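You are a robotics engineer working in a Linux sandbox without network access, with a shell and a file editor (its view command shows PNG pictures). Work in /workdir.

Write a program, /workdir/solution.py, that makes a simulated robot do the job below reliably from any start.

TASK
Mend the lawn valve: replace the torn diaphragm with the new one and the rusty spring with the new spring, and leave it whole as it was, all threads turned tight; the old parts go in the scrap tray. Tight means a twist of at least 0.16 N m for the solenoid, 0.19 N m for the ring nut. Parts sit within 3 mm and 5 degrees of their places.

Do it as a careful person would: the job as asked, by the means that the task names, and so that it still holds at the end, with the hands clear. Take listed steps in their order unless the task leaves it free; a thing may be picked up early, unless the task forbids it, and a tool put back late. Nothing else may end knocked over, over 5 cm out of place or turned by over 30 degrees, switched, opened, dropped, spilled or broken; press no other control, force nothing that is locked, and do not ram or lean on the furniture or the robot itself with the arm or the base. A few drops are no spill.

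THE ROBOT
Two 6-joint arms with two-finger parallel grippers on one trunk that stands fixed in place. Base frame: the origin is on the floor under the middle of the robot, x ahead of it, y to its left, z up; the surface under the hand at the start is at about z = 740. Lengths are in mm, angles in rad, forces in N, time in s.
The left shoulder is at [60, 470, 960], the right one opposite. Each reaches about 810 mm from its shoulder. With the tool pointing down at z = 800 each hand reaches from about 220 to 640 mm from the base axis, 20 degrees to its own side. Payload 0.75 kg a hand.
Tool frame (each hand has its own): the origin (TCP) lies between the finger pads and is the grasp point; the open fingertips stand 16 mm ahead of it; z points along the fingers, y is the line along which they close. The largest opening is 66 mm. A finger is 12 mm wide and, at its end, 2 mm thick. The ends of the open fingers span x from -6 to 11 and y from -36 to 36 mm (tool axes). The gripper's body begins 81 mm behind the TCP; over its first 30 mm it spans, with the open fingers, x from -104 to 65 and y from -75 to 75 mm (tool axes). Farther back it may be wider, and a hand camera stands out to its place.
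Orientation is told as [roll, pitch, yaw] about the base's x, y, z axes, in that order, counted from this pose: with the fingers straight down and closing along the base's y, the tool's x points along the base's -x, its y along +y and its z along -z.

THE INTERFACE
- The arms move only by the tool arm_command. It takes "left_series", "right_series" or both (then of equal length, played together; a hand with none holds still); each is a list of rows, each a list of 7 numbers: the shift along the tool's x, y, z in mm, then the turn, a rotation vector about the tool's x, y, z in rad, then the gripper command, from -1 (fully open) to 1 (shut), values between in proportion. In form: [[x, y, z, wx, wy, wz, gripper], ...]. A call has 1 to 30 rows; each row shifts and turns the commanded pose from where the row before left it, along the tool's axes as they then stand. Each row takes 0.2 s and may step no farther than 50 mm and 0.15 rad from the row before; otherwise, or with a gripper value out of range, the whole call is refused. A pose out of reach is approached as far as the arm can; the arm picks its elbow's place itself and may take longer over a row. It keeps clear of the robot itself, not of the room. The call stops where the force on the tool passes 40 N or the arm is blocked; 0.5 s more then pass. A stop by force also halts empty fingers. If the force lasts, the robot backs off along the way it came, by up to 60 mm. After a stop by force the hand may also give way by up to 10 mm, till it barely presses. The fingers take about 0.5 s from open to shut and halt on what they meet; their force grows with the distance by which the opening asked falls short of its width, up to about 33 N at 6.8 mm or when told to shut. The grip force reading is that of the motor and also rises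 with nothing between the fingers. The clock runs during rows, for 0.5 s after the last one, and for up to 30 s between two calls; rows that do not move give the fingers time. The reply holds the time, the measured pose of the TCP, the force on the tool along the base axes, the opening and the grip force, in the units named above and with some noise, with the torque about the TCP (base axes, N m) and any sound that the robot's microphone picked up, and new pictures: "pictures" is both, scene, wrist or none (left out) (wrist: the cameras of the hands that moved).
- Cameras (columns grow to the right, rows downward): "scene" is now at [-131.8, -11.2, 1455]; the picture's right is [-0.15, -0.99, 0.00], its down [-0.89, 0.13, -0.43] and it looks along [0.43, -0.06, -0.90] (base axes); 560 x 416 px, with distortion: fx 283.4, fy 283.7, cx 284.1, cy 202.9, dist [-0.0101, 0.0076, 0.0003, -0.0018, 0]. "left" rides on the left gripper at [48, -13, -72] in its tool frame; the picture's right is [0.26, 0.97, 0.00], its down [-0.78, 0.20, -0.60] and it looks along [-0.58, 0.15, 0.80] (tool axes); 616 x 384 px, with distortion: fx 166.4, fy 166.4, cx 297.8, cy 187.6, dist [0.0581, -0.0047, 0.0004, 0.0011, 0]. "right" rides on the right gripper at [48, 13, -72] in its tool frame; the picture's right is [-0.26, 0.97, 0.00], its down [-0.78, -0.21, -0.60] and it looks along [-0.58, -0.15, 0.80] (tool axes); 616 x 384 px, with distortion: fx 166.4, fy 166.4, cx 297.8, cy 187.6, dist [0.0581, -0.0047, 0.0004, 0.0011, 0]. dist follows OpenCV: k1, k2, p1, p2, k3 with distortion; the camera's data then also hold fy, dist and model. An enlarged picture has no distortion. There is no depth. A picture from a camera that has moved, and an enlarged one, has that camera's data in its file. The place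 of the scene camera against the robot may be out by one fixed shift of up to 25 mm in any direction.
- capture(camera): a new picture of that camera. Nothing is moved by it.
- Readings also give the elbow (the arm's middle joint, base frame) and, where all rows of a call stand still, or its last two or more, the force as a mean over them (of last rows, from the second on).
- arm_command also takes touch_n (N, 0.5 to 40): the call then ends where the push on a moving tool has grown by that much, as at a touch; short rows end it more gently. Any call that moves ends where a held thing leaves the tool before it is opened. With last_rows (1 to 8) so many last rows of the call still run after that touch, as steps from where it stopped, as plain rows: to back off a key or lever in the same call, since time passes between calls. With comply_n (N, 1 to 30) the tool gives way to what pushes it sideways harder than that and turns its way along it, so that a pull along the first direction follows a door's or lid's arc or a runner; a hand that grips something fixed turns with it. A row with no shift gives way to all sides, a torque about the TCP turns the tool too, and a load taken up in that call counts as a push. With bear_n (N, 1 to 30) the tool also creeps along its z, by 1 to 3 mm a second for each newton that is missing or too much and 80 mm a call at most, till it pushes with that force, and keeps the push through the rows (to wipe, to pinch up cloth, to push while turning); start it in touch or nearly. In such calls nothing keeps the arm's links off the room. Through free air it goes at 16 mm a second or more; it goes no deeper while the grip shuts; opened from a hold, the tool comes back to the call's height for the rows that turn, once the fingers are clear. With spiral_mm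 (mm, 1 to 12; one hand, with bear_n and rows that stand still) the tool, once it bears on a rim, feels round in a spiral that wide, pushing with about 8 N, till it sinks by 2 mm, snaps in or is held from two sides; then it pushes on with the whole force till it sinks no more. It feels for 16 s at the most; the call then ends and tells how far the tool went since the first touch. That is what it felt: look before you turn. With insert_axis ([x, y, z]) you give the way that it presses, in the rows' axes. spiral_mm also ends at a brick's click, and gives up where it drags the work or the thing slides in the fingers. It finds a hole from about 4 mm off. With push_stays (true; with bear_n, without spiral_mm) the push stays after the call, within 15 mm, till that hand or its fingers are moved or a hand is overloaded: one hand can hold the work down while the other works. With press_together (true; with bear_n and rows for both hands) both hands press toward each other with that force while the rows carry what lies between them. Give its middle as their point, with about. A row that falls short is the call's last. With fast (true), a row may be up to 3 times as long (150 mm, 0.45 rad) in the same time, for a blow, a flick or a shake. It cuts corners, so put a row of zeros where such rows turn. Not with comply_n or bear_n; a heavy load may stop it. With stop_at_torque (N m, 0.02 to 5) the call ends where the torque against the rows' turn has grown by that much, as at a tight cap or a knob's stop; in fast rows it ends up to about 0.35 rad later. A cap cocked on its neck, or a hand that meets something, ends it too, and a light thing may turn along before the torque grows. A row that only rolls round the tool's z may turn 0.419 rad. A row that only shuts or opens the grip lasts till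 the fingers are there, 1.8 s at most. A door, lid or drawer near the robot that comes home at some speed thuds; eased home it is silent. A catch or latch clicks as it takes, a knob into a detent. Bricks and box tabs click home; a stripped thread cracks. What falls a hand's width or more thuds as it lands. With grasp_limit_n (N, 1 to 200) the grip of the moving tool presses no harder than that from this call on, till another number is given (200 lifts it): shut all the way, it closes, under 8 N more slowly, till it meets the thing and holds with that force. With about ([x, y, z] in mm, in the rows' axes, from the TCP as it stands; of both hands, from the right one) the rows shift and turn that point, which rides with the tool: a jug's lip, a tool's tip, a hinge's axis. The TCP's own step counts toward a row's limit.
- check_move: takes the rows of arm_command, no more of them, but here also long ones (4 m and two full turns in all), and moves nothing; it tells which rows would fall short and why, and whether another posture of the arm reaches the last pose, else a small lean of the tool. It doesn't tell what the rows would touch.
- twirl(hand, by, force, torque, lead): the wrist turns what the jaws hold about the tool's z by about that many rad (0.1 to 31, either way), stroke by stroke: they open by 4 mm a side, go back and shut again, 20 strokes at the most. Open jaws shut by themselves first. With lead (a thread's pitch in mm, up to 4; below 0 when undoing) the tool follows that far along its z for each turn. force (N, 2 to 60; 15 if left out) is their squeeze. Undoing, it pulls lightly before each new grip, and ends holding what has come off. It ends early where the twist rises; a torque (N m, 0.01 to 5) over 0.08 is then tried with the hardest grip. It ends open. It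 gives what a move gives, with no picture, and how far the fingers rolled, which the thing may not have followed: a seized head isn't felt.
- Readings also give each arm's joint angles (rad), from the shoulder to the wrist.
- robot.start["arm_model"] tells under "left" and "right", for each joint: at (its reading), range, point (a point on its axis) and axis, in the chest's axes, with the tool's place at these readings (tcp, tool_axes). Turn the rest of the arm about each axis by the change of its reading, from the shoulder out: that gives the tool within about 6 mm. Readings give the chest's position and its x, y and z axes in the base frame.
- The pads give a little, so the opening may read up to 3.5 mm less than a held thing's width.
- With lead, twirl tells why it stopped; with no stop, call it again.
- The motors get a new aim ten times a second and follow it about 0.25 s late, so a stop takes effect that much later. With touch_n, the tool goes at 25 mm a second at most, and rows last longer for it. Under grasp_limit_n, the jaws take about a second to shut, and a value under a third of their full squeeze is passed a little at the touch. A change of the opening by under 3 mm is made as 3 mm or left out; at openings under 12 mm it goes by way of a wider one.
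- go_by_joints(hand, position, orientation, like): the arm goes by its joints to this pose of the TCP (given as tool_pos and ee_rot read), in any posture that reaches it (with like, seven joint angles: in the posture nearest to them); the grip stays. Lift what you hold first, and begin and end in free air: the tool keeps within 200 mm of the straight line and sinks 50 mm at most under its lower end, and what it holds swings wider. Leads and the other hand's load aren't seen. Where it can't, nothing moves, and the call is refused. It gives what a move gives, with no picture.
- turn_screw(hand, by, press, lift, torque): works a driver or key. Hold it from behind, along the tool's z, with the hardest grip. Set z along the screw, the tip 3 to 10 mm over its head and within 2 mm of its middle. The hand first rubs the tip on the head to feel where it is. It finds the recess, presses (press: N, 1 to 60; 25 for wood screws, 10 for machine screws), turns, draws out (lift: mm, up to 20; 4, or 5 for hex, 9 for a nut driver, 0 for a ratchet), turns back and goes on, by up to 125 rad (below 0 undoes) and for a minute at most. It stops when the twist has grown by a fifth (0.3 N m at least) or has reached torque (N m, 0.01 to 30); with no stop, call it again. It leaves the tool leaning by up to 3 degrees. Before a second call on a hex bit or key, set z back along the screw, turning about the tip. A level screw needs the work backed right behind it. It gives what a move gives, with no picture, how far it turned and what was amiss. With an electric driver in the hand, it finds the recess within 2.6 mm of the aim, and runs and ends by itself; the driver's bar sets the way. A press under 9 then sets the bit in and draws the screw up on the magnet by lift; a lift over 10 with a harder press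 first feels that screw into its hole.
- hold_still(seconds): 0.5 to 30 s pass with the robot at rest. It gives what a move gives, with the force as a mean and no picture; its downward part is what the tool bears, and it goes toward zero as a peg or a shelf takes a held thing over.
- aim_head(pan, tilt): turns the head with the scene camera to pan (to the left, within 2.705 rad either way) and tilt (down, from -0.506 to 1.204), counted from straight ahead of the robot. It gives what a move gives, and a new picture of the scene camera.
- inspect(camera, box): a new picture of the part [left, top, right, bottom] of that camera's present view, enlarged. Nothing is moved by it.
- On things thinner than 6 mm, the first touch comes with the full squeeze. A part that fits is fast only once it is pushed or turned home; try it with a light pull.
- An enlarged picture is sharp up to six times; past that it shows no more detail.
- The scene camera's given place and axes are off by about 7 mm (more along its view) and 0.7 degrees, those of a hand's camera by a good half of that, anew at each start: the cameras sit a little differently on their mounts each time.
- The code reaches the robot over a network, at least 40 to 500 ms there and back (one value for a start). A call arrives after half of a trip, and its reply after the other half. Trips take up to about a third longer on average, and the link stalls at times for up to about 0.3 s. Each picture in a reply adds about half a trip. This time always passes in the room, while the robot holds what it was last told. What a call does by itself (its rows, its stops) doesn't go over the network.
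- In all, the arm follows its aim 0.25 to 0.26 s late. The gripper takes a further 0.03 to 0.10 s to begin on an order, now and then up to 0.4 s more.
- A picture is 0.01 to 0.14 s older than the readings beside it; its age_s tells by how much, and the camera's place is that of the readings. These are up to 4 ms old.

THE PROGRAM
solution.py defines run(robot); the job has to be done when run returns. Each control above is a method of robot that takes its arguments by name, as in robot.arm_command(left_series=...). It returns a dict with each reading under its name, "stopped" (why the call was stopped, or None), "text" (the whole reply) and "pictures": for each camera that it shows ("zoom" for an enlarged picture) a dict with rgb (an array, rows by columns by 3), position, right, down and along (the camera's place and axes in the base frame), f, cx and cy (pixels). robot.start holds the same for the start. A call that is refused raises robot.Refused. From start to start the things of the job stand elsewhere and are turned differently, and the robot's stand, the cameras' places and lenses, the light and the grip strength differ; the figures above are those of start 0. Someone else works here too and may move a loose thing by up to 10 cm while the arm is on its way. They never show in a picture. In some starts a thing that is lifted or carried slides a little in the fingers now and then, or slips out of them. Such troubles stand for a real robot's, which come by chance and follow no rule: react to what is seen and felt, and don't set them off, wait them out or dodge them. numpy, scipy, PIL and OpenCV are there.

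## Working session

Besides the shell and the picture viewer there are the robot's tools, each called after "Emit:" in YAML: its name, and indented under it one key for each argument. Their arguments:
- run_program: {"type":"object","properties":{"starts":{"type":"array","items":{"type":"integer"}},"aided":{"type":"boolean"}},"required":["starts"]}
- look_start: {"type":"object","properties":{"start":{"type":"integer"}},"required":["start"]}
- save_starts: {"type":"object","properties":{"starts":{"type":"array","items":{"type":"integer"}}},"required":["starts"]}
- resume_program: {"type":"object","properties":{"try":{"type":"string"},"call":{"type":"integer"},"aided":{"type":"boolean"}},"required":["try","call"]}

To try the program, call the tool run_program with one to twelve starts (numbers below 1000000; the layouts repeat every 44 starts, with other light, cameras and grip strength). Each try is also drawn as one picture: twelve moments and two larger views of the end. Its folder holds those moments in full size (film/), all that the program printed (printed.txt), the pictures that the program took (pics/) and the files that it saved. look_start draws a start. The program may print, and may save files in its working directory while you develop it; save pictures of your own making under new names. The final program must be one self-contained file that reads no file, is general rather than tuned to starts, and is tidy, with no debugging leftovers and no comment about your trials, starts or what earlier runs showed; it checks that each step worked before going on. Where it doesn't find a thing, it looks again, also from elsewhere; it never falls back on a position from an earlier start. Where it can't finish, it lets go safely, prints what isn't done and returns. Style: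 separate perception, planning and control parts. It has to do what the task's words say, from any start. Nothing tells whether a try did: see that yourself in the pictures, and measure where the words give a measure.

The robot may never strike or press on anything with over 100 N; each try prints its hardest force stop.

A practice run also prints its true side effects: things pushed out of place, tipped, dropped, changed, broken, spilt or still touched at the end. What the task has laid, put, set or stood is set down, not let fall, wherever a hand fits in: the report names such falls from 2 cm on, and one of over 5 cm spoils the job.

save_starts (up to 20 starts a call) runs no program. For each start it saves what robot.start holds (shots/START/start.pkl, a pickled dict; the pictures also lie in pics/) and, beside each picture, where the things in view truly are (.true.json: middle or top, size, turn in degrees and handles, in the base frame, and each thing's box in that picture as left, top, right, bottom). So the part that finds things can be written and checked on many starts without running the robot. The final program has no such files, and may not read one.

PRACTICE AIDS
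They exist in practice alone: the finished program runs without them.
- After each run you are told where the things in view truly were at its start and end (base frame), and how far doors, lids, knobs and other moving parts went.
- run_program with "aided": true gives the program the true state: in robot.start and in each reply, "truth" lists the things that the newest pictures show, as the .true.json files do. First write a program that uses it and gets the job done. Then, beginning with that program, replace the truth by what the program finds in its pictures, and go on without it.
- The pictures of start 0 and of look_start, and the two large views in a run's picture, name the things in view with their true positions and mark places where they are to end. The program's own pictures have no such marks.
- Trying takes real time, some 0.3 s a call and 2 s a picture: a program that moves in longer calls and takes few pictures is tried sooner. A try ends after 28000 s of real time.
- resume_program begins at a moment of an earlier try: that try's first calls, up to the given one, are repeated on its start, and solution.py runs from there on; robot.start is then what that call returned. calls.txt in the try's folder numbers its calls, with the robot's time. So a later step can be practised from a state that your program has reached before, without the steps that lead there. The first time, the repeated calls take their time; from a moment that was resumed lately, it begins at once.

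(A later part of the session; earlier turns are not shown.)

View /workdir/view/check_051.png

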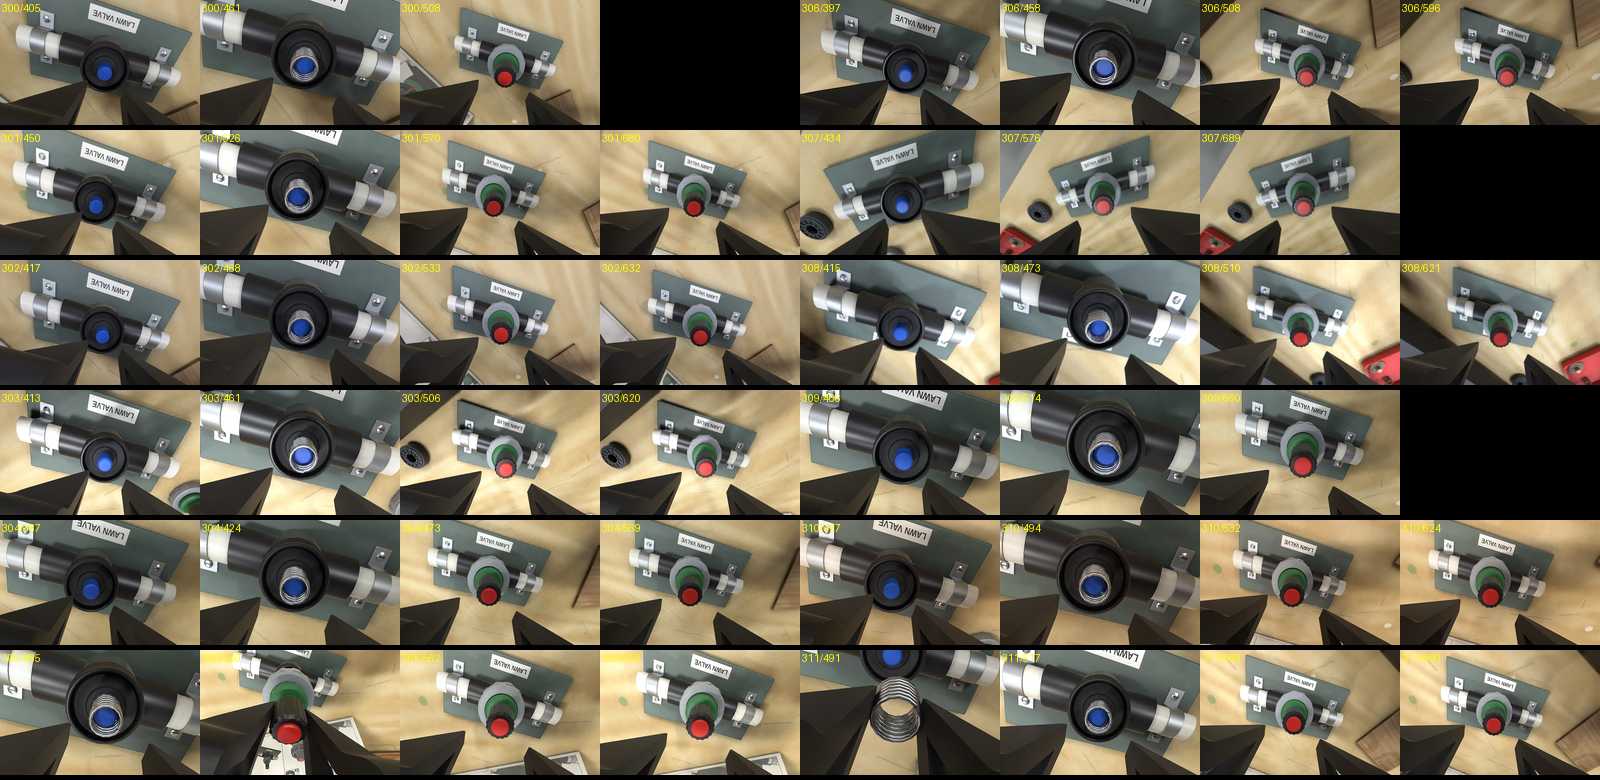

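Emit:
run_program:
  starts: [312,313,314,315,316,317,318,319,320,321,322,323]
  aided: false

```text
start 312: the program ran to its end; ended at 771 s after 670 calls; force stops 0; side effects: none; picture: runs/052_start312/film.png
truly, at the start (base frame, mm): lawn valve body middle [462.0, 132.0, 775.0], turned -73.0 degrees; new diaphragm middle [434.0, 478.0, 758.0], turned 131.0 degrees; new spring middle [365.0, 414.0, 760.0], turned 127.0 degrees; valve bonnet middle [462.0, 132.0, 823.0], turned -73.0 degrees; solenoid middle [462.0, 132.0, 856.0], turned -73.0 degrees; ring nut middle [462.0, 132.0, 810.0], turned -73.0 degrees; scrap top [517.0, -158.0, 744.0], turned -127.0 degrees; diffuser middle [360.0, -50.0, 752.0], turned -79.0 degrees; scrap tray middle [517.0, -158.0, 754.0], turned -127.0 degrees; valve spares board middle [421.0, 405.0, 744.0], turned -59.0 degrees
truly, at the end (base frame, mm): lawn valve body middle [462.0, 132.0, 775.0], turned -73.0 degrees; new spring middle [461.0, 133.0, 815.0], turned 160.0 degrees; valve bonnet middle [462.0, 132.0, 823.0], turned -93.0 degrees; solenoid middle [462.0, 132.0, 856.0], turned -93.0 degrees; ring nut middle [462.0, 132.0, 810.0], turned 32.0 degrees; torn diaphragm middle [526.0, -126.0, 754.0], turned -98.0 degrees; rusty spring middle [495.0, -179.0, 755.0], turned 174.0 degrees; scrap top [519.0, -157.0, 744.0], turned -127.0 degrees; valve spares board middle [421.0, 405.0, 744.0], turned -59.0 degrees; diffuser middle [560.0, -370.0, 752.0], turned -4.0 degrees
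The valve is mended and the old parts are in the scrap tray.

start 313: the program ran to its end; ended at 617 s after 578 calls; force stops 0; side effects: none; picture: runs/052_start313/film.png
truly, at the start (base frame, mm): lawn valve body middle [350.0, 146.0, 775.0], turned -80.0 degrees; new diaphragm middle [304.0, 478.0, 755.0], turned 145.0 degrees; new spring middle [283.0, 398.0, 751.0], turned 26.0 degrees; valve bonnet middle [350.0, 146.0, 823.0], turned -80.0 degrees; solenoid middle [350.0, 146.0, 856.0], turned -80.0 degrees; ring nut middle [350.0, 146.0, 810.0], turned -80.0 degrees; scrap top [318.0, -189.0, 744.0], turned -87.0 degrees; valve spares board middle [368.0, 533.0, 744.0], turned -77.0 degrees; diffuser middle [210.0, 0.0, 752.0], turned -79.0 degrees; scrap tray middle [318.0, -189.0, 754.0], turned -87.0 degrees; orange lead middle [722.0, 512.0, 752.0]; leaflet middle [664.0, 152.0, 873.0], turned -93.0 degrees
truly, at the end (base frame, mm): lawn valve body middle [350.0, 146.0, 775.0], turned -80.0 degrees; new diaphragm middle [350.0, 147.0, 809.0], turned -136.0 degrees; new spring middle [350.0, 146.0, 815.0], turned 47.0 degrees; valve bonnet middle [350.0, 146.0, 823.0], turned -75.0 degrees; solenoid middle [350.0, 146.0, 856.0], turned -75.0 degrees; ring nut middle [350.0, 146.0, 810.0], turned 45.0 degrees; torn diaphragm middle [306.0, -157.0, 754.0], turned -99.0 degrees; rusty spring middle [315.0, -218.0, 755.0], turned -168.0 degrees; scrap top [321.0, -186.0, 744.0], turned -88.0 degrees; valve spares board middle [368.0, 533.0, 744.0], turned -77.0 degrees; diffuser middle [410.0, -320.0, 752.0], turned -4.0 degrees; carbon mini cartridge middle [530.0, -360.0, 783.0], turned 10.0 degrees; scrap tray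 middle [321.0, -186.0, 754.0], turned -88.0 degrees
The valve is mended and the old parts are in the scrap tray.

start 314: the program ran to its end; ended at 818 s after 576 calls; force stops 0; side effects: none; picture: runs/052_start314/film.png
truly, at the start (base frame, mm): lawn valve body middle [432.0, 106.0, 775.0], turned -40.0 degrees; new diaphragm middle [478.0, 333.0, 750.0], turned 54.0 degrees; new spring middle [486.0, 416.0, 751.0], turned 35.0 degrees; valve bonnet middle [432.0, 106.0, 823.0], turned -40.0 degrees; solenoid middle [432.0, 106.0, 856.0], turned -40.0 degrees; ring nut middle [432.0, 106.0, 810.0], turned -40.0 degrees; scrap top [345.0, -267.0, 744.0], turned -116.0 degrees; diffuser middle [260.0, -100.0, 752.0], turned -79.0 degrees; scrap tray middle [345.0, -267.0, 754.0], turned -116.0 degrees; valve spares board middle [321.0, 415.0, 744.0], turned -74.0 degrees; leaflet middle [719.0, 42.0, 873.0], turned -98.0 degrees
truly, at the end (base frame, mm): lawn valve body middle [432.0, 107.0, 775.0], turned -40.0 degrees; new diaphragm middle [432.0, 107.0, 809.0], turned -57.0 degrees; new spring middle [431.0, 107.0, 815.0], turned -85.0 degrees; valve bonnet middle [432.0, 106.0, 823.0], turned -45.0 degrees; solenoid middle [432.0, 106.0, 856.0], turned -45.0 degrees; ring nut middle [432.0, 107.0, 810.0], turned 75.0 degrees; torn diaphragm middle [351.0, -232.0, 754.0], turned 11.0 degrees; rusty spring middle [318.0, -287.0, 755.0], turned -1.0 degrees; scrap top [345.0, -267.0, 744.0], turned -116.0 degrees; valve spares board middle [321.0, 415.0, 744.0], turned -74.0 degrees; diffuser middle [460.0, -420.0, 752.0], turned -4.0 degrees; scrap tray middle [345.0, -267.0, 754.0], turned -116.0 degrees; carbon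 mini cartridge middle [580.0, -460.0, 783.0], turned 10.0 degrees; diffuser middle [260.0, -100.0, 752.0], turned -79.0 degrees
The valve is mended and the old parts are in the scrap tray.

start 315: the program ran to its end; ended at 815 s after 608 calls; force stops 0; side effects: none; picture: runs/052_start315/film.png
truly, at the start (base frame, mm): lawn valve body middle [362.0, 227.0, 775.0], turned -157.0 degrees; new diaphragm middle [367.0, 380.0, 758.0], turned -90.0 degrees; new spring middle [382.0, 471.0, 760.0], turned -21.0 degrees; valve bonnet middle [362.0, 227.0, 823.0], turned -157.0 degrees; solenoid middle [362.0, 227.0, 856.0], turned -157.0 degrees; ring nut middle [362.0, 227.0, 810.0], turned -157.0 degrees; scrap top [286.0, -185.0, 744.0], turned -76.0 degrees; diffuser middle [260.0, 0.0, 752.0], turned -79.0 degrees; valve spares board middle [328.0, 456.0, 744.0], turned -79.0 degrees; scrap tray middle [286.0, -185.0, 754.0], turned -76.0 degrees
truly, at the end (base frame, mm): lawn valve body middle [362.0, 227.0, 775.0], turned -157.0 degrees; valve bonnet middle [362.0, 227.0, 823.0], turned -158.0 degrees; solenoid middle [362.0, 227.0, 856.0], turned -158.0 degrees; ring nut middle [362.0, 227.0, 810.0], turned -36.0 degrees; torn diaphragm middle [266.0, -154.0, 754.0], turned -155.0 degrees; rusty spring middle [289.0, -216.0, 755.0], turned -171.0 degrees; scrap top [287.0, -184.0, 744.0], turned -76.0 degrees; valve spares board middle [328.0, 456.0, 744.0], turned -79.0 degrees; diffuser middle [460.0, -320.0, 752.0], turned -4.0 degrees; carbon mini cartridge middle [580.0, -360.0, 783.0], turned 10.0 degrees; scrap tray middle [287.0, -184.0, 754.0], turned -76.0 degrees
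The valve is mended and the old parts are in the scrap tray.

start 316: the program ran to its end; ended at 693 s after 544 calls; force stops 0; side effects: none; picture: runs/052_start316/film.png
truly, at the start (base frame, mm): lawn valve body middle [299.0, 20.0, 775.0], turned -93.0 degrees; new diaphragm middle [242.0, 335.0, 758.0], turned -1.0 degrees; new spring middle [437.0, 305.0, 751.0], turned 49.0 degrees; valve bonnet middle [299.0, 20.0, 823.0], turned -93.0 degrees; solenoid middle [299.0, 20.0, 856.0], turned -93.0 degrees; ring nut middle [299.0, 20.0, 810.0], turned -93.0 degrees; scrap top [354.0, -303.0, 744.0], turned -58.0 degrees; diffuser middle [260.0, -150.0, 752.0], turned -79.0 degrees; scrap tray middle [354.0, -303.0, 754.0], turned -58.0 degrees; valve spares board middle [303.0, 347.0, 744.0], turned -99.0 degrees
truly, at the end (base frame, mm): lawn valve body middle [299.0, 21.0, 775.0], turned -93.0 degrees; new diaphragm middle [300.0, 21.0, 809.0], turned 174.0 degrees; valve bonnet middle [299.0, 21.0, 823.0], turned -84.0 degrees; solenoid middle [299.0, 21.0, 856.0], turned -84.0 degrees; ring nut middle [299.0, 21.0, 810.0], turned 39.0 degrees; torn diaphragm middle [374.0, -336.0, 754.0], turned 148.0 degrees; rusty spring middle [341.0, -308.0, 755.0], turned -79.0 degrees; scrap top [352.0, -307.0, 744.0], turned -59.0 degrees; valve spares board middle [303.0, 347.0, 744.0], turned -99.0 degrees; diffuser middle [460.0, -470.0, 752.0], turned -4.0 degrees; scrap tray middle [352.0, -307.0, 754.0], turned -59.0 degrees; carbon mini cartridge middle [580.0, -510.0, 783.0], turned 10.0 degrees; diffuser middle [260.0, -150.0, 752.0], turned -79.0 degrees
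The valve is mended and the old parts are in the scrap tray.

start 317: the program ran to its end; ended at 756 s after 583 calls; force stops 0; side effects: none; picture: runs/052_start317/film.png
truly, at the start (base frame, mm): lawn valve body middle [313.0, 13.0, 775.0], turned -81.0 degrees; new diaphragm middle [443.0, 291.0, 757.0], turned 175.0 degrees; new spring middle [486.0, 177.0, 751.0], turned 122.0 degrees; valve bonnet middle [313.0, 13.0, 823.0], turned -81.0 degrees; solenoid middle [313.0, 13.0, 856.0], turned -81.0 degrees; ring nut middle [313.0, 13.0, 810.0], turned -81.0 degrees; scrap top [356.0, -357.0, 744.0], turned -96.0 degrees; valve spares board middle [377.0, 294.0, 744.0], turned -93.0 degrees; diffuser middle [260.0, -200.0, 752.0], turned -79.0 degrees; scrap tray middle [356.0, -357.0, 754.0], turned -96.0 degrees; diffuser middle [460.0, -520.0, 752.0], turned -4.0 degrees; leaflet middle [711.0, -73.0, 873.0], turned -83.0 degrees
truly, at the end (base frame, mm): lawn valve body middle [313.0, 13.0, 775.0], turned -81.0 degrees; new diaphragm middle [314.0, 13.0, 809.0], turned -158.0 degrees; new spring middle [314.0, 13.0, 815.0], turned 157.0 degrees; valve bonnet middle [313.0, 13.0, 823.0], turned -88.0 degrees; solenoid middle [313.0, 13.0, 856.0], turned -88.0 degrees; ring nut middle [313.0, 13.0, 810.0], turned 36.0 degrees; torn diaphragm middle [346.0, -318.0, 754.0], turned -121.0 degrees; rusty spring middle [337.0, -381.0, 755.0], turned -80.0 degrees; scrap top [356.0, -357.0, 744.0], turned -96.0 degrees; scrap tray middle [356.0, -357.0, 754.0], turned -96.0 degrees; diffuser middle [460.0, -520.0, 752.0], turned -4.0 degrees; valve spares board middle [377.0, 294.0, 744.0], turned -93.0 degrees; carbon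 mini cartridge middle [580.0, -560.0, 783.0], turned 10.0 degrees; diffuser middle [260.0, -200.0, 752.0], turned -79.0 degrees
The valve is mended and the old parts are in the scrap tray.

start 318: the program ran to its end; ended at 729 s after 656 calls; force stops 0; side effects: none; picture: runs/052_start318/film.png
truly, at the start (base frame, mm): lawn valve body middle [407.0, -16.0, 775.0], turned -86.0 degrees; new diaphragm middle [481.0, 249.0, 750.0], turned -92.0 degrees; new spring middle [490.0, 392.0, 751.0], turned 33.0 degrees; valve bonnet middle [407.0, -16.0, 823.0], turned -86.0 degrees; solenoid middle [407.0, -16.0, 856.0], turned -86.0 degrees; ring nut middle [407.0, -16.0, 810.0], turned -86.0 degrees; scrap top [294.0, -274.0, 744.0], turned -110.0 degrees; diffuser middle [260.0, -100.0, 752.0], turned -79.0 degrees; scrap tray middle [294.0, -274.0, 754.0], turned -110.0 degrees; diffuser middle [460.0, -420.0, 752.0], turned -4.0 degrees; leaflet middle [690.0, 24.0, 873.0], turned -91.0 degrees
truly, at the end (base frame, mm): lawn valve body middle [406.0, -16.0, 775.0], turned -85.0 degrees; new diaphragm middle [406.0, -16.0, 809.0], turned 126.0 degrees; new spring middle [406.0, -16.0, 815.0], turned -100.0 degrees; valve bonnet middle [406.0, -16.0, 823.0], turned -82.0 degrees; solenoid middle [406.0, -16.0, 856.0], turned -79.0 degrees; ring nut middle [406.0, -16.0, 810.0], turned 86.0 degrees; torn diaphragm middle [300.0, -238.0, 754.0], turned -44.0 degrees; rusty spring middle [276.0, -298.0, 755.0], turned -60.0 degrees; scrap top [294.0, -273.0, 744.0], turned -110.0 degrees; valve spares board middle [379.0, 421.0, 744.0], turned -107.0 degrees; diffuser middle [460.0, -420.0, 752.0], turned -4.0 degrees;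 scrap tray middle [294.0, -273.0, 754.0], turned -110.0 degrees; carbon mini cartridge middle [580.0, -460.0, 783.0], turned 10.0 degrees; diffuser middle [260.0, -100.0, 752.0], turned -79.0 degrees
Trying again: the right hand did not get within [-1.3  1.2  2.6] mm of its place.
The valve is mended and the old parts are in the scrap tray.

start 319: the program ran to its end; ended at 768 s after 630 calls; force stops 0; side effects: none; picture: runs/052_start319/film.png
truly, at the start (base frame, mm): lawn valve body middle [364.0, 81.0, 775.0], turned -130.0 degrees; new diaphragm middle [453.0, 272.0, 756.0], turned -144.0 degrees; new spring middle [400.0, 244.0, 750.0], turned -168.0 degrees; valve bonnet middle [364.0, 81.0, 823.0], turned -130.0 degrees; solenoid middle [364.0, 81.0, 856.0], turned -130.0 degrees; ring nut middle [364.0, 81.0, 810.0], turned -130.0 degrees; scrap top [332.0, -247.0, 744.0], turned -76.0 degrees; diffuser middle [260.0, -100.0, 752.0], turned -79.0 degrees; scrap tray middle [332.0, -247.0, 754.0], turned -76.0 degrees; valve spares board middle [376.0, 351.0, 744.0], turned -82.0 degrees; leaflet middle [694.0, 46.0, 873.0], turned -82.0 degrees; diffuser middle [460.0, -420.0, 752.0], turned -4.0 degrees
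truly, at the end (base frame, mm): lawn valve body middle [364.0, 81.0, 775.0], turned -130.0 degrees; new spring middle [364.0, 81.0, 815.0], turned -154.0 degrees; valve bonnet middle [364.0, 81.0, 823.0], turned -137.0 degrees; solenoid middle [364.0, 81.0, 856.0], turned -137.0 degrees; ring nut middle [364.0, 81.0, 810.0], turned -59.0 degrees; torn diaphragm middle [309.0, -224.0, 754.0], turned 165.0 degrees; rusty spring middle [333.0, -280.0, 755.0], turned 157.0 degrees; scrap top [332.0, -246.0, 744.0], turned -76.0 degrees; valve spares board middle [376.0, 351.0, 744.0], turned -82.0 degrees; diffuser middle [460.0, -420.0, 752.0], turned -4.0 degrees; scrap tray middle [332.0, -246.0, 754.0], turned -76.0 degrees; carbon mini cartridge middle [580.0, -460.0, 783.0], turned 10.0 degrees; diffuser middle [260.0, -100.0, 752.0], turned -79.0 degrees
The valve is mended and the old parts are in the scrap tray.

start 320: the program ran to its end; ended at 769 s after 563 calls; force stops 0; side effects: none; picture: runs/052_start320/film.png
truly, at the start (base frame, mm): lawn valve body middle [371.0, 191.0, 775.0], turned -20.0 degrees; new diaphragm middle [274.0, 350.0, 755.0], turned 20.0 degrees; new spring middle [363.0, 376.0, 760.0], turned -129.0 degrees; valve bonnet middle [371.0, 191.0, 823.0], turned -20.0 degrees; solenoid middle [371.0, 191.0, 856.0], turned -20.0 degrees; ring nut middle [371.0, 191.0, 810.0], turned -20.0 degrees; scrap top [294.0, -230.0, 744.0], turned -54.0 degrees; diffuser middle [210.0, -50.0, 752.0], turned -79.0 degrees; valve spares board middle [315.0, 442.0, 744.0], turned -97.0 degrees; scrap tray middle [294.0, -230.0, 754.0], turned -54.0 degrees; leaflet middle [629.0, 79.0, 873.0], turned -98.0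 degrees; diffuser middle [410.0, -370.0, 752.0], turned -4.0 degrees
truly, at the end (base frame, mm): lawn valve body middle [371.0, 191.0, 775.0], turned -20.0 degrees; new diaphragm middle [371.0, 191.0, 809.0], turned -92.0 degrees; new spring middle [371.0, 191.0, 815.0], turned 138.0 degrees; valve bonnet middle [371.0, 191.0, 823.0], turned -26.0 degrees; solenoid middle [371.0, 191.0, 856.0], turned -26.0 degrees; ring nut middle [371.0, 191.0, 810.0], turned 94.0 degrees; torn diaphragm middle [271.0, -209.0, 753.0], turned 5.0 degrees; rusty spring middle [311.0, -256.0, 755.0], turned 8.0 degrees; scrap top [295.0, -229.0, 744.0], turned -54.0 degrees; valve spares board middle [315.0, 442.0, 744.0], turned -97.0 degrees; diffuser middle [410.0, -370.0, 752.0], turned -4.0 degrees; carbon mini cartridge middle [530.0, -410.0, 783.0], turned 10.0 degrees; scrap tray middle [295.0, -229.0, 754.0], turned -54.0 degrees
The valve is mended and the old parts are in the scrap tray.

start 321: the program ran to its end; ended at 820 s after 553 calls; force stops 0; side effects: none; picture: runs/052_start321/film.png
truly, at the start (base frame, mm): lawn valve body middle [383.0, 137.0, 775.0], turned -87.0 degrees; new diaphragm middle [508.0, 315.0, 754.0], turned 57.0 degrees; new spring middle [378.0, 338.0, 760.0], turned 4.0 degrees; valve bonnet middle [383.0, 137.0, 823.0], turned -87.0 degrees; solenoid middle [383.0, 137.0, 856.0], turned -87.0 degrees; ring nut middle [383.0, 137.0, 810.0], turned -87.0 degrees; scrap top [342.0, -200.0, 744.0], turned -109.0 degrees; diffuser middle [310.0, -50.0, 752.0], turned -79.0 degrees; scrap tray middle [342.0, -200.0, 754.0], turned -109.0 degrees; valve spares board middle [444.0, 403.0, 744.0], turned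 -100.0 degrees; leaflet middle [739.0, 112.0, 873.0], turned -75.0 degrees; diffuser middle [510.0, -370.0, 752.0], turned -4.0 degrees
truly, at the end (base frame, mm): lawn valve body middle [383.0, 138.0, 775.0], turned -87.0 degrees; new spring middle [382.0, 137.0, 815.0], turned 31.0 degrees; valve bonnet middle [383.0, 138.0, 823.0], turned -80.0 degrees; solenoid middle [383.0, 138.0, 856.0], turned -80.0 degrees; ring nut middle [383.0, 138.0, 810.0], turned 44.0 degrees; torn diaphragm middle [340.0, -165.0, 754.0], turned 173.0 degrees; rusty spring middle [323.0, -223.0, 755.0], turned 155.0 degrees; scrap top [346.0, -200.0, 744.0], turned -110.0 degrees; valve spares board middle [444.0, 403.0, 744.0], turned -100.0 degrees; diffuser middle [510.0, -370.0, 752.0], turned -4.0 degrees; scrap tray middle [346.0, -200.0, 754.0], turned -110.0 degrees; carbon mini cartridge middle [630.0, -410.0, 783.0], turned 10.0 degrees
The valve is mended and the old parts are in the scrap tray.

start 322: the program ran to its end; ended at 698 s after 537 calls; force stops 0; side effects: none; picture: runs/052_start322/film.png
truly, at the start (base frame, mm): lawn valve body middle [344.0, 133.0, 775.0], turned -9.0 degrees; new diaphragm middle [258.0, 281.0, 750.0], turned -57.0 degrees; new spring middle [438.0, 275.0, 751.0], turned -64.0 degrees; valve bonnet middle [344.0, 133.0, 823.0], turned -9.0 degrees; solenoid middle [344.0, 133.0, 856.0], turned -9.0 degrees; ring nut middle [344.0, 133.0, 810.0], turned -9.0 degrees; scrap top [377.0, -255.0, 744.0], turned -66.0 degrees; diffuser middle [210.0, -100.0, 752.0], turned -79.0 degrees; scrap tray middle [377.0, -255.0, 754.0], turned -66.0 degrees; valve spares board middle [338.0, 418.0, 744.0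], turned -113.0 degrees; leaflet middle [630.0, 50.0, 873.0], turned -101.0 degrees
truly, at the end (base frame, mm): lawn valve body middle [344.0, 133.0, 775.0], turned -9.0 degrees; new diaphragm middle [343.0, 134.0, 809.0], turned -117.0 degrees; new spring middle [343.0, 134.0, 815.0], turned -136.0 degrees; valve bonnet middle [344.0, 133.0, 823.0], turned -19.0 degrees; solenoid middle [344.0, 133.0, 856.0], turned -19.0 degrees; ring nut middle [344.0, 133.0, 810.0], turned 97.0 degrees; torn diaphragm middle [354.0, -229.0, 754.0], turned 8.0 degrees; rusty spring middle [381.0, -286.0, 755.0], turned -1.0 degrees; scrap top [377.0, -254.0, 744.0], turned -66.0 degrees; valve spares board middle [338.0, 418.0, 744.0], turned -113.0 degrees; diffuser middle [410.0, -420.0, 752.0], turned -4.0 degrees; carbon mini cartridge middle [530.0, -460.0, 783.0], turned 10.0 degrees; scrap tray middle [377.0, -254.0, 754.0], turned -66.0 degrees
The valve is mended and the old parts are in the scrap tray.

start 323: the program ran to its end; ended at 818 s after 596 calls; force stops 0; side effects: none; picture: runs/052_start323/film.png
truly, at the start (base frame, mm): lawn valve body middle [403.0, 5.0, 775.0], turned -129.0 degrees; new diaphragm middle [358.0, 161.0, 755.0], turned -121.0 degrees; new spring middle [352.0, 227.0, 760.0], turned 11.0 degrees; valve bonnet middle [403.0, 5.0, 823.0], turned -129.0 degrees; solenoid middle [403.0, 5.0, 856.0], turned -129.0 degrees; ring nut middle [403.0, 5.0, 810.0], turned -129.0 degrees; scrap top [347.0, -398.0, 744.0], turned -84.0 degrees; diffuser middle [260.0, -200.0, 752.0], turned -79.0 degrees; valve spares board middle [329.0, 272.0, 744.0], turned -108.0 degrees; scrap tray middle [347.0, -398.0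, 754.0], turned -84.0 degrees; leaflet middle [685.0, -56.0, 873.0], turned -89.0 degrees
truly, at the end (base frame, mm): lawn valve body middle [392.0, 18.0, 775.0], turned -129.0 degrees; new diaphragm middle [393.0, 18.0, 809.0], turned -151.0 degrees; new spring middle [393.0, 18.0, 815.0], turned 12.0 degrees; valve bonnet middle [393.0, 18.0, 823.0], turned -134.0 degrees; solenoid middle [393.0, 18.0, 856.0], turned -134.0 degrees; ring nut middle [392.0, 18.0, 810.0], turned -31.0 degrees; torn diaphragm middle [336.0, -376.0, 754.0], turned -137.0 degrees; rusty spring middle [344.0, -438.0, 755.0], turned 120.0 degrees; scrap top [349.0, -404.0, 744.0], turned -84.0 degrees; scrap tray middle [349.0, -404.0, 754.0], turned -84.0 degrees; diffuser middle [460.0, -520.0, 752.0], turned -4.0 degrees; valve spares board middle [329.0, 272.0, 744.0], turned -108.0 degrees; diffuser middle [260.0, -200.0, 752.0], turned -79.0 degrees; carbon mini cartridge middle [580.0, -560.0, 783.0], turned 10.0 degrees
The valve is mended and the old parts are in the scrap tray.
```

```bash
cd /workdir; python3 - <<'EOF'
L=[l.split() for l in open('runs/052_start318/calls.txt')]
last=0
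out=[]
for l in L:
    n,t,name=int(l[0]),float(l[1]),l[3]
    if n>=500: out.append(f'{n}:{name[:3]}{t-last:.1f}')
    last=t
print(' '.join(out))
EOF
cat dev/r3.py; cat build.sh; cat dev/r2.py; wc -l dev/dbg.py; cmp solution.py <(cat src/*.py) && echo same
```

```text
500:arm0.8 501:arm0.8 502:arm0.9 503:arm1.0 504:arm1.1 505:arm0.8 506:ins0.1 507:ins0.3 508:arm1.3 509:ins0.1 510:arm1.3 511:arm0.9 512:arm1.0 513:arm0.8 514:arm0.9 515:arm0.8 516:arm1.0 517:arm0.8 518:arm1.1 519:arm1.0 520:arm1.0 521:arm0.8 522:arm0.9 523:arm0.8 524:arm0.8 525:arm0.9 526:arm0.8 527:arm0.8 528:arm1.3 529:go_0.8 530:arm0.8 531:ins0.2 532:ins0.2 533:arm1.1 534:ins0.1 535:arm1.3 536:arm0.8 537:arm0.8 538:arm0.9 539:arm0.8 540:arm0.8 541:arm0.8 542:arm0.9 543:arm1.4 544:arm1.5 545:arm1.0 546:ins0.2 547:ins0.2 548:arm1.7 549:ins0.1 550:go_1.0 551:arm4.0 552:ins0.2 553:arm1.3 554:ins0.1 555:arm2.7 556:arm1.1 557:arm0.8 558:arm0.8 559:arm0.8 560:arm0.9 561:arm1.0 562:arm1.1 563:arm0.9 564:arm1.4 565:arm1.0 566:arm5.3 567:arm1.4 568:arm1.2 569:arm1.6 570:ins0.1 571:arm2.8 572:arm1.2 573:arm1.0 574:arm0.9 575:arm1.0 576:arm0.9 577:arm2.0 578:arm1.0 579:arm4.4 580:arm1.4 581:arm1.3 582:arm1.6 583:ins0.1 584:arm2.9 585:arm1.2 586:arm1.0 587:arm0.9 588:arm1.0 589:arm0.8 590:arm1.3 591:arm0.8 592:arm1.9 593:arm1.1 594:arm4.4 595:arm1.4 596:arm1.2 597:arm1.7 598:ins0.1 599:arm2.8 600:arm0.9 601:arm1.2 602:arm0.8 603:arm1.0 604:arm0.9 605:arm1.4 606:arm1.0 607:arm2.5 608:arm0.8 609:arm0.8 610:arm0.9 611:arm0.8 612:arm0.8 613:arm0.8 614:arm0.8 615:arm0.9 616:arm5.6 617:arm0.9 618:arm0.8 619:arm0.8 620:arm0.9 621:arm1.2 622:arm1.4 623:go_0.9 624:arm1.0 625:ins0.1 626:arm1.0 627:ins0.1 628:arm1.7 629:arm1.0 630:arm0.8 631:arm0.8 632:arm0.8 633:arm1.0 634:arm0.8 635:arm0.8 636:arm0.9 637:arm0.9 638:arm0.9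 639:arm0.8 640:arm1.5 641:arm0.8 642:arm1.0 643:arm0.9 644:arm0.8 645:arm1.5 646:arm0.8 647:arm0.8 648:arm0.8 649:arm1.5 650:arm1.2 651:arm5.2 652:ins0.2 653:ins0.2 654:arm1.6 655:ins0.2 656:arm3.5
def run(robot):
    job=restore(robot,'046_start68',7); play(job,7,7)
#!/bin/bash
cd /workdir; cat src/*.py dev/dbg.py "$@" > solution.py; python3 -m py_compile solution.py
_NUD=[]
_nudge=Hand.nudge
def _n2(self,change,least=0.0015,step=30.0):
    import sys
    rec=dict(n=DBG.n,side=self.side,q0=self.joints(),aim0=self.aim.copy(),way0=self.way.copy(),change=np.array(change),by=sys._getframe(1).f_code.co_name,hold=bool(self.hold),opening=self.opening)
    try: _nudge(self,change,least,step)
    finally:
        rec.update(q1=self.joints(),aim1=self.aim.copy(),way1=self.way.copy(),F=self.reading('contact_force')); _NUD.append(rec)
        if len(_NUD)%20==0: _pk.dump(_NUD,open('nudges.pkl','wb'))
Hand.nudge=_n2
_see=Job.see_through
def _s2(self,step,*a):
    k=[i for i,(n,s,*b) in enumerate(self.steps()) if s==step and tuple(b)==a][0]
    say('#### step',k,self.steps()[k][0]); _see(self,step,*a); snapshot(self,k+1)
Job.see_through=_s2
def run(robot):
    job=DBG.job=fresh(robot)
    try: not_done=job.do_all()
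    except Exception: say(_tb.format_exc()[-900:]); print('CRASH',_tb.format_exc()[-300:]); return
    finally: _pk.dump(_NUD,open('nudges.pkl','wb'))
    say('not done',not_done); print('not done',not_done)
127 dev/dbg.py
same
```

```bash
cd /workdir && cat dev/dbg.py | cut -c1-220
```

```text
# ---- development hooks
import pickle as _pk, os as _os, time as _time, traceback as _tb
from PIL import Image as _Im
np.set_printoptions(precision=1, suppress=True, linewidth=200)
class DBG: n=0; real=0; link=None; job=None; T={}; keep=True; depth=0; handled=set()
def say(*a):
    with open('log.txt','a') as f: print('[%4d %4.0f]'%(DBG.n, DBG.link.readings['time'] if DBG.link else 0)+' '*DBG.depth, *a, file=f)
_call=Link.call
def _c(self,name,**kw):
    DBG.link=self; DBG.n+=1
    DBG.real+=name!='check_move'
    try: r=_call(self,name,**kw)
    except Exception as e: say('REFUSED',name,str(e)[:200]); raise
    if r.get('stopped'): say('STOPPED',name,r['stopped'])
    for l in r.get('text','').split('\n'):
        if 'heard' in l: say('SOUND',l)
    if name=='check_move' and 'every row is in reach' not in r: say('check_move:',r['text'][r['text'].find('('):][:70].replace('\n',' '))
    for t in r.get('truth',[]) or []:
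        if 'centre' in t:
            k=t['name']
            if k in ('diffuser','orange plug','orange lead'): continue
            o=DBG.T.get(k); job=DBG.job
            if o and job and job.bench and norm(np.subtract(o['centre'],t['centre'])[:2])>6 and k not in DBG.handled and k not in ('solenoid','ring nut'): say('MOVED',k,o['centre'],t['centre'],'last seen at',o['n'])
            DBG.handled.discard(k); t=dict(t,n=DBG.n); DBG.T[k]=t
    if DBG.job and DBG.job.holder(): DBG.handled.add({'bonnet':'valve bonnet'}.get(DBG.job.holder().hold.part.name,DBG.job.holder().hold.part.name))
    return r
Link.call=_c
def T(name):
    t=DBG.T.get({'bonnet':'valve bonnet','valve':'lawn valve body'}.get(name,name))
    return 'T%s y%s t%s'%([int(x) for x in t['centre']],t.get('yaw'),t.get('tilt')) if t else ''
def tl(axis): return np.degrees(turn_vector(swing(UP,axis))[:2])
def state(h,tag=''):
    p=h.pose(); say(tag,h.side,p.p,'tilt',tl(-p.axis),'w',h.width,h.reading('grip_force'),'F',np.array(h.reading('contact_force')),'M',h.reading('moment'),'lag',((h.aim-h.joints())*1000).round().astype(int),'q6 %.2f'%h.j
def keep(view,name,items=(),scale=1):
    if not DBG.keep: return
    im=view.rgb.clip(0,255).astype(np.uint8); plain=im.copy()
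    for shape,pose in items:
        for p in trace(view,shape,pose)[1]: cv2.circle(im,tuple(np.round(p*16).astype(int)),14,(255,0,255),-1,cv2.LINE_AA,4)
    name=name.replace(' ','_'); k=0
    while _os.path.exists(f'z_{DBG.n:04d}_{name}{k}.jpg'): k+=1
    _Im.fromarray(im).save(f'z_{DBG.n:04d}_{name}{k}.jpg',quality=88)
    _pk.dump(dict(rgb=cv2.imencode('.jpg',plain,[1,95])[1],cam=(view.camera.p,view.camera.R),K=view.matrix,dist=view.dist,tool=(view.tool.p,view.tool.R) if hasattr(view,'tool') else None,blockers=[(b.normals,b.offsets) f
def _wrapf(name,after):
    f=globals()[name]
    def g(*a,**k):
        r=f(*a,**k); after(r,*a,**k); return r
    globals()[name]=g
def _fp(r,views,part,guess,reach,*a):
    say('fit_part',part.name,len(views),middle_of(part,r.pose),'d',middle_of(part,r.pose)-middle_of(part,guess),'tilt',tl(r.pose.axis),'share %.2f'%r.share,r.count,T(part.name))
    for v in views: keep(v,part.name,[(part.shape,r.pose),(part.shape,guess)][:1])
def _fh(r,view,part,held,width):
    say('fit_held',part.name,'pinch',r.pose.at(UP*part.pinch),'d',r.pose.at(UP*part.pinch)-held.at(UP*part.pinch),'lean %.1f was %.1f'%tuple(np.degrees(np.arctan2(p.axis[0],-p.axis[2])) for p in (r.pose,held)),'share %.2
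    keep(view,'held_'+part.name,[(squashed(part.shape,(width+.9)/STEM_WIDTH) if part in DIAPHRAGMS else part.shape,view.tool@r.pose)])
def _fl(r,view,guess,reach):
    say('plate',r.pose.p,'d',(r.pose.p-guess.p)[:2],'yaw %.1f'%np.degrees(r.pose.yaw),'share %.2f'%r.share,r.count,T('valve'))
    if r.share<0.75: keep(view,'plate',[(plate_shape,r.pose)])
def _fw(r,view,guess):
    say('whole',r.pose.p,'tilt',tl(r.pose.axis),'share %.2f'%r.share,T('valve'))
    if r.share<0.75: keep(view,'whole',[(whole_valve_shape,r.pose)])
def _pl(r,bench,part,*h):
    say('places',part.name,[p[:2].astype(int).tolist() for p in r[:4]])
    im=np.dstack([bench.bare*200]*3).astype(np.uint8)
    for k,p in enumerate(r[:4]): cv2.circle(im,(int((p[1]+760)/4),int((p[0]-120)/4)),6-k,(255,0,0),-1)
    _Im.fromarray(im[::-1,::-1]).save(f'z_{DBG.n:04d}_places.png')
_wrapf('fit_part',_fp); _wrapf('fit_held',_fh); _wrapf('fit_plate',_fl); _wrapf('fit_whole_valve',_fw); _wrapf('free_places',_pl)
def _wrapm(cls,name,after=None,quiet=False):
    f=getattr(cls,name)
    def g(self,*a,**k):
        if not quiet: say('>',name,*[getattr(x,'name',getattr(x,'side','')) for x in a])
        n=DBG.n; DBG.depth+=not quiet
        try: r=f(self,*a,**k)
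        except Trouble as e:
            if not getattr(e,'said',0): e.said=1; say('TROUBLE in',name,e)
            raise
        finally: DBG.depth-=not quiet
        if after: after(self,r,DBG.n-n,*a,**k)
        return r
    setattr(cls,name,g)
for _n in ('find_in_valve','find_tray','find_valve','introduce','take_out','insert','pick','set_down','unscrew_nut','seat_nut_anew','lookouts'): _wrapm(Job,_n)
def _fs(r,views,part,seat):
    say('seated',part.name,'miss',middle_of(part,r.pose)-middle_of(part,seat),'t%.0f share %.2f'%(np.degrees(r.pose.tilt),r.share),r.count,'look',has_look(views[0],part,r.pose,True),T(part.name),T('valve'))
    for v in views: keep(v,'seated_'+part.name,[(STEMS.get(part,part.shape),r.pose)])
_wrapf('fit_in_valve',_fs)
_wrapf('white_balance',lambda r,views,p: say('gains %.2f %.2f %.2f'%tuple(r)))
_wrapm(Hand,'screw_home',lambda s,r,n,*a: say('screw_home',r,n,'calls Mz',s.reading('moment')[2],'w',s.width,'q6 %.2f'%s.aim[5],'undone before %.2f'%DBG.job.bench.undone),True)
_wrapm(Job,'screw_down_nut',lambda s,r,n: say('nut down, undone %.2f'%s.bench.undone),True)
_wrapm(Job,'sight_worker',lambda s,r,n: say('sighted',s.bench.valve.p,'twist',np.degrees(s.worker.twist),'mount',s.worker.mount.p,np.degrees(turn_vector(s.worker.mount.R@s.worker.nominal_mount.R.T)),'dist %.0f'%apart(s.w
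_wrapm(Job,'squeeze',lambda s,r,n,h,*a,**k: state(h,'gripped'),True)
_wrapm(Job,'best_grasp',lambda s,r,n,h,part,o: say('grasp',h.side,r and (r.p,'tilt',tl(-r.axis),'roll %.1f'%wrap(r.yaw-h.down(r.p).yaw)),'cost %.2f'%o[0][0],n,'checks'),True)
_wrapm(Hand,'lower',lambda s,r,n,pose,point,**k: (say('lowered short %.1f in %d calls, off'%(r,n),(s.pose().at(point)-pose.at(point))[:2]),state(s)),True)
_wrapm(Hand,'draw',lambda s,r,n,by,pt: state(s,'drawn by %s in %d'%(by,n)),True)
_wrapm(Hand,'settle',lambda s,r,n,*a,**k: n>8 and say('settle took',n),True)
def snapshot(job,tag):
    nm=lambda p:p.name; P=lambda p:p and (p.p,p.R); b=job.bench
    st=dict(hands=[dict(twist=h.twist,shift=h.shift,mount=P(h.mount),aim=h.aim,way=h.way,opening=h.opening,bias=h.camera_bias,gains=h.gains,hold=h.hold and (h.hold.part.name,P(h.hold.pose))) for h in job.hands],
      out=[h.side for h in job.out],worker=job.worker.side,head=(job.head.shift,job.head.picture),hgains=job.head.gains,valve=P(b.valve),tray=P(b.tray),inside=[p.name for p in b.inside],places={k.name:P(v) for k,v in b.p
    _pk.dump(st,open(f'stash_{tag}.pkl','wb')); say('=== stash',tag,'at call',DBG.n)
def restore(robot,run,tag):
    st=_pk.load(open(f'/workdir/runs/{run}/stash_{tag}.pkl','rb')); DBG.start=st['start']; now=robot.start
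    class R: start=st['start']
    job=Job(R); job.link.robot=robot; job.link.readings=now; DBG.link=job.link; DBG.n=st['n']
    parts={p.name:p for p in (NUT,BONNET,*SPRINGS,*DIAPHRAGMS)}
    for h,d in zip(job.hands,st['hands']):
        h.twist,h.shift,h.mount,h.aim,h.way,h.opening,h.camera_bias=d['twist'],d['shift'],Pose(*d['mount']),d['aim'],d['way'],d['opening'],d['bias']
        h.gains=d.get('gains',np.ones(3)); job.head.gains=st.get('hgains',np.ones(3))
        h.hold=d['hold'] and Hold(parts[d['hold'][0]],Pose(*d['hold'][1]))
    job.out=[h for h in job.hands if h.side in st['out']]; job.worker=[h for h in job.hands if h.side==st['worker']][0]
    job.head.shift,job.head.picture=st['head']; b=job.bench=Bench(Pose(*st['valve'])); b.tray=st['tray'] and Pose(*st['tray'])
    b.inside=[parts[n] for n in st['inside']]; b.places={parts[k]:Pose(*v) for k,v in st['places'].items()}; b.looks,b.sightings,b.redness=st['bare']; b.hints={parts[k]:v for k,v in st['hints'].items()}; b.undone=st['und
    return job
def play(job,first=0,last=99):
    DBG.job=job
    try:
        for k,(name,action,*args) in enumerate(job.steps()):
            if first<=k<=last:
                say('#### step',k,name); job.see_through(action,*args); snapshot(job,k+1)
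        say('steps done'); return True
    except Exception as e:
        say(_tb.format_exc()[-700:]); print('FAILED step',k,name,repr(e)[:150]); return False
def fresh(robot):
    DBG.start={k:v for k,v in robot.start.items()}; job=Job(robot); DBG.link=job.link; return job
def peek(job,tag,save=None,names=('ring nut','bonnet','valve')):
    h=job.worker; r=job.link.call('capture',camera=h.side); p=h.pose()
    say(tag,p.p,'w',h.width,'F',np.array(h.reading('contact_force')),'M',h.reading('moment'),'q6 %.3f'%h.joints()[5],'lag %.0f'%(1000*(h.aim-h.joints())[5]),*[T(n) for n in names])
    if save: _Im.fromarray(r['pictures'][h.side]['rgb']).save(save+'.png')
```

```bash
cd /workdir && cat > dev/p1.py <<'EOF'
import numpy as np
S='right'
def show(robot,r,tag):
    c=robot.capture(camera=S)
    T={t['name']:t for t in c.get('truth',[]) if 'centre' in t}
    y=' '.join(f"{n[:3]}{T[n]['centre']} y{T[n].get('yaw')} t{T[n].get('tilt')}" for n in ('solenoid','valve bonnet','ring nut') if n in T)
    print(tag,'q6',r[S+'_joint angles'][6],'yaw',r[S+'_ee_rot'][2],'M',r[S+'_moment'],'F',r[S+'_contact_force'],'w',r[S+'_gripper_width'],y)
def run(robot):
    show(robot,robot.start,'start')
    for k in range(12):
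        r=robot.arm_command(**{S+'_series':[[0,0,0,0,0,0.007,1]]})
        show(robot,r,k)
        if abs(r[S+'_moment'][2])>0.62: break
EOF
cp dev/p1.py solution.py
```

```text
(no output)
```

Emit:
resume_program:
  try: "052_start318"
  call: 645
  aided: true

```text
start 318: the program ran to its end; ended at 725 s after 25 calls; force stops 0; side effects: sv solenoid is still touched; picture: runs/053_start318/film.png
truly, at the start (base frame, mm): lawn valve body middle [407.0, -16.0, 775.0], turned -86.0 degrees; new diaphragm middle [481.0, 249.0, 750.0], turned -92.0 degrees; new spring middle [490.0, 392.0, 751.0], turned 33.0 degrees; valve bonnet middle [407.0, -16.0, 823.0], turned -86.0 degrees; solenoid middle [407.0, -16.0, 856.0], turned -86.0 degrees; ring nut middle [407.0, -16.0, 810.0], turned -86.0 degrees; scrap top [294.0, -274.0, 744.0], turned -110.0 degrees; diffuser middle [260.0, -100.0, 752.0], turned -79.0 degrees; scrap tray middle [294.0, -274.0, 754.0], turned -110.0 degrees; diffuser middle [460.0, -420.0, 752.0], turned -4.0 degrees; leaflet middle [690.0, 24.0, 873.0], turned -91.0 degrees
truly, at the end (base frame, mm): lawn valve body middle [406.0, -16.0, 775.0], turned -85.0 degrees; new diaphragm middle [406.0, -16.0, 809.0], turned 126.0 degrees; valve bonnet middle [406.0, -16.0, 823.0], turned -82.0 degrees; solenoid middle [406.0, -16.0, 856.0], turned -82.0 degrees; ring nut middle [406.0, -16.0, 810.0], turned 86.0 degrees; torn diaphragm middle [300.0, -238.0, 754.0], turned -44.0 degrees; rusty spring middle [276.0, -298.0, 755.0], turned -60.0 degrees; scrap top [294.0, -273.0, 744.0], turned -110.0 degrees; diffuser middle [260.0, -100.0, 752.0], turned -79.0 degrees; leaflet middle [690.0, 24.0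, 873.0], turned -91.0 degrees; valve spares board middle [379.0, 421.0, 744.0], turned -107.0 degrees; scrap tray middle [294.0, -273.0, 754.0], turned -110.0 degrees; diffuser middle [460.0, -420.0, 752.0], turned -4.0 degrees
start q6 -0.993 yaw 1.918 M [-0.09, 0.05, -0.01] F [2.5, 4.1, 4.0] w 26.6 sol[406.0, -16.0, 856.0] y-79.0 t0 val[406.0, -16.0, 823.0] y-82.0 t0 rin[406.0, -16.0, 810.0] y86.0 t0
0 q6 -0.993 yaw 1.918 M [-0.12, 0.05, 0.03] F [3.0, 3.6, 4.7] w 26.6 sol[406.0, -16.0, 856.0] y-79.0 t0 val[406.0, -16.0, 823.0] y-82.0 t0 rin[406.0, -16.0, 810.0] y86.0 t0
1 q6 -0.991 yaw 1.917 M [0.17, -0.25, 0.17] F [-6.6, -9.4, -0.3] w 26.6 sol[406.0, -16.0, 856.0] y-79.0 t0 val[406.0, -16.0, 823.0] y-82.0 t0 rin[406.0, -16.0, 810.0] y86.0 t0
2 q6 -0.99 yaw 1.915 M [0.23, -0.3, 0.41] F [-8.9, -12.4, 0.6] w 26.6 sol[406.0, -16.0, 856.0] y-79.0 t0 val[406.0, -16.0, 823.0] y-82.0 t0 rin[406.0, -16.0, 810.0] y86.0 t0
3 q6 -0.976 yaw 1.903 M [0.16, -0.17, 0.42] F [-4.5, -7.5, -0.4] w 26.6 sol[406.0, -16.0, 856.0] y-80.0 t0 val[406.0, -16.0, 823.0] y-82.0 t0 rin[406.0, -16.0, 810.0] y86.0 t0
4 q6 -0.976 yaw 1.901 M [0.23, -0.22, 0.31] F [-8.9, -12.5, -2.4] w 26.6 sol[406.0, -16.0, 856.0] y-80.0 t0 val[406.0, -16.0, 823.0] y-82.0 t0 rin[406.0, -16.0, 810.0] y86.0 t0
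5 q6 -0.972 yaw 1.898 M [0.21, -0.25, 0.4] F [-8.6, -13.6, -1.0] w 26.6 sol[406.0, -16.0, 856.0] y-80.0 t0 val[406.0, -16.0, 823.0] y-82.0 t0 rin[406.0, -16.0, 810.0] y86.0 t0
6 q6 -0.963 yaw 1.888 M [-0.37, 0.1, 0.36] F [7.7, 8.3, 6.3] w 26.6 sol[406.0, -16.0, 856.0] y-80.0 t0 val[406.0, -16.0, 823.0] y-82.0 t0 rin[406.0, -16.0, 810.0] y86.0 t0
7 q6 -0.953 yaw 1.878 M [-0.02, -0.05, 0.4] F [-1.9, -3.2, 0.9] w 26.6 sol[406.0, -16.0, 856.0] y-81.0 t0 val[406.0, -16.0, 823.0] y-82.0 t0 rin[406.0, -16.0, 810.0] y86.0 t0
8 q6 -0.951 yaw 1.876 M [0.04, 0.02, 0.36] F [-1.6, -2.8, 0.8] w 26.6 sol[406.0, -16.0, 856.0] y-81.0 t0 val[406.0, -16.0, 823.0] y-82.0 t0 rin[406.0, -16.0, 810.0] y86.0 t0
9 q6 -0.941 yaw 1.866 M [0.08, -0.05, 0.38] F [-3.3, -5.7, -1.0] w 26.6 sol[406.0, -16.0, 856.0] y-82.0 t0 val[406.0, -16.0, 823.0] y-82.0 t0 rin[406.0, -16.0, 810.0] y86.0 t0
10 q6 -0.929 yaw 1.854 M [0.24, -0.21, 0.41] F [-8.8, -12.4, -2.1] w 26.6 sol[406.0, -16.0, 856.0] y-82.0 t0 val[406.0, -16.0, 823.0] y-82.0 t0 rin[406.0, -16.0, 810.0] y86.0 t0
11 q6 -0.929 yaw 1.854 M [0.07, -0.04, 0.32] F [-1.8, -3.7, -0.5] w 26.6 sol[406.0, -16.0, 856.0] y-82.0 t0 val[406.0, -16.0, 823.0] y-82.0 t0 rin[406.0, -16.0, 810.0] y86.0 t0
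```

```bash
cd /workdir && cat > dev/p1.py <<'EOF'
import numpy as np
S='right'
def show(robot,r,tag):
    c=robot.capture(camera=S)
    T={t['name']:t for t in c.get('truth',[]) if 'centre' in t}
    y=' '.join(f"{T[n].get('yaw')}" for n in ('solenoid','valve bonnet','ring nut') if n in T)
    print(tag,'yaw',r[S+'_ee_rot'][2],'Mz',r[S+'_moment'][2],y)
def run(robot):
    for k in range(64):
        r=robot.arm_command(**{S+'_series':[[0,0,0,0,0,0.007,1]]})
        if k%2==0 and k>6: show(robot,r,k)
        if abs(r[S+'_moment'][2])>0.7: break
    robot.arm_command(**{S+'_series':[[0,0,0,0,0,0,-0.3]]*2})
    m=[]
    for k in range(20):
        r=robot.arm_command(**{S+'_series':[[0,0,0,0,0,0.007,-0.3]]}); m.append(r[S+'_moment'][2])
    print('free',m)
EOF
cp dev/p1.py solution.py
```

```text
(no output)
```

Emit:
resume_program:
  try: "052_start318"
  call: 645
  aided: true

```text
start 318: the program ran to its end; ended at 748 s after 47 calls; force stops 0; side effects: none; picture: runs/054_start318/film.png
truly, at the start (base frame, mm): lawn valve body middle [407.0, -16.0, 775.0], turned -86.0 degrees; new diaphragm middle [481.0, 249.0, 750.0], turned -92.0 degrees; new spring middle [490.0, 392.0, 751.0], turned 33.0 degrees; valve bonnet middle [407.0, -16.0, 823.0], turned -86.0 degrees; solenoid middle [407.0, -16.0, 856.0], turned -86.0 degrees; ring nut middle [407.0, -16.0, 810.0], turned -86.0 degrees; scrap top [294.0, -274.0, 744.0], turned -110.0 degrees; diffuser middle [260.0, -100.0, 752.0], turned -79.0 degrees; scrap tray middle [294.0, -274.0, 754.0], turned -110.0 degrees; diffuser middle [460.0, -420.0, 752.0], turned -4.0 degrees; leaflet middle [690.0, 24.0, 873.0], turned -91.0 degrees
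truly, at the end (base frame, mm): lawn valve body middle [406.0, -16.0, 775.0], turned -85.0 degrees; valve bonnet middle [406.0, -16.0, 823.0], turned -83.0 degrees; solenoid middle [406.0, -16.0, 856.0], turned -83.0 degrees; ring nut middle [406.0, -16.0, 810.0], turned 86.0 degrees; torn diaphragm middle [300.0, -238.0, 754.0], turned -44.0 degrees; rusty spring middle [276.0, -298.0, 755.0], turned -60.0 degrees; scrap top [294.0, -273.0, 744.0], turned -110.0 degrees; diffuser middle [260.0, -100.0, 752.0], turned -79.0 degrees; leaflet middle [690.0, 24.0, 873.0], turned -91.0 degrees; valve spares board middle [379.0, 421.0, 744.0], turned -107.0 degrees; scrap tray middle [294.0, -273.0, 754.0], turned -110.0 degrees; diffuser middle [460.0, -420.0, 752.0], turned -4.0 degrees
8 yaw 1.869 Mz 0.42 -82.0 -82.0 86.0
10 yaw 1.857 Mz 0.38 -82.0 -82.0 86.0
12 yaw 1.852 Mz 0.56 -83.0 -82.0 86.0
14 yaw 1.836 Mz 0.69 -83.0 -83.0 86.0
16 yaw 1.824 Mz 0.7 -83.0 -83.0 86.0
18 yaw 1.814 Mz 0.69 -83.0 -83.0 86.0
free [0.07, 0.1, 0.06, 0.06, 0.08, 0.08, 0.1, 0.12, 0.1, 0.07, 0.08, 0.08, 0.07, 0.06, 0.06, 0.07, 0.07, 0.08, 0.07, 0.09]
```

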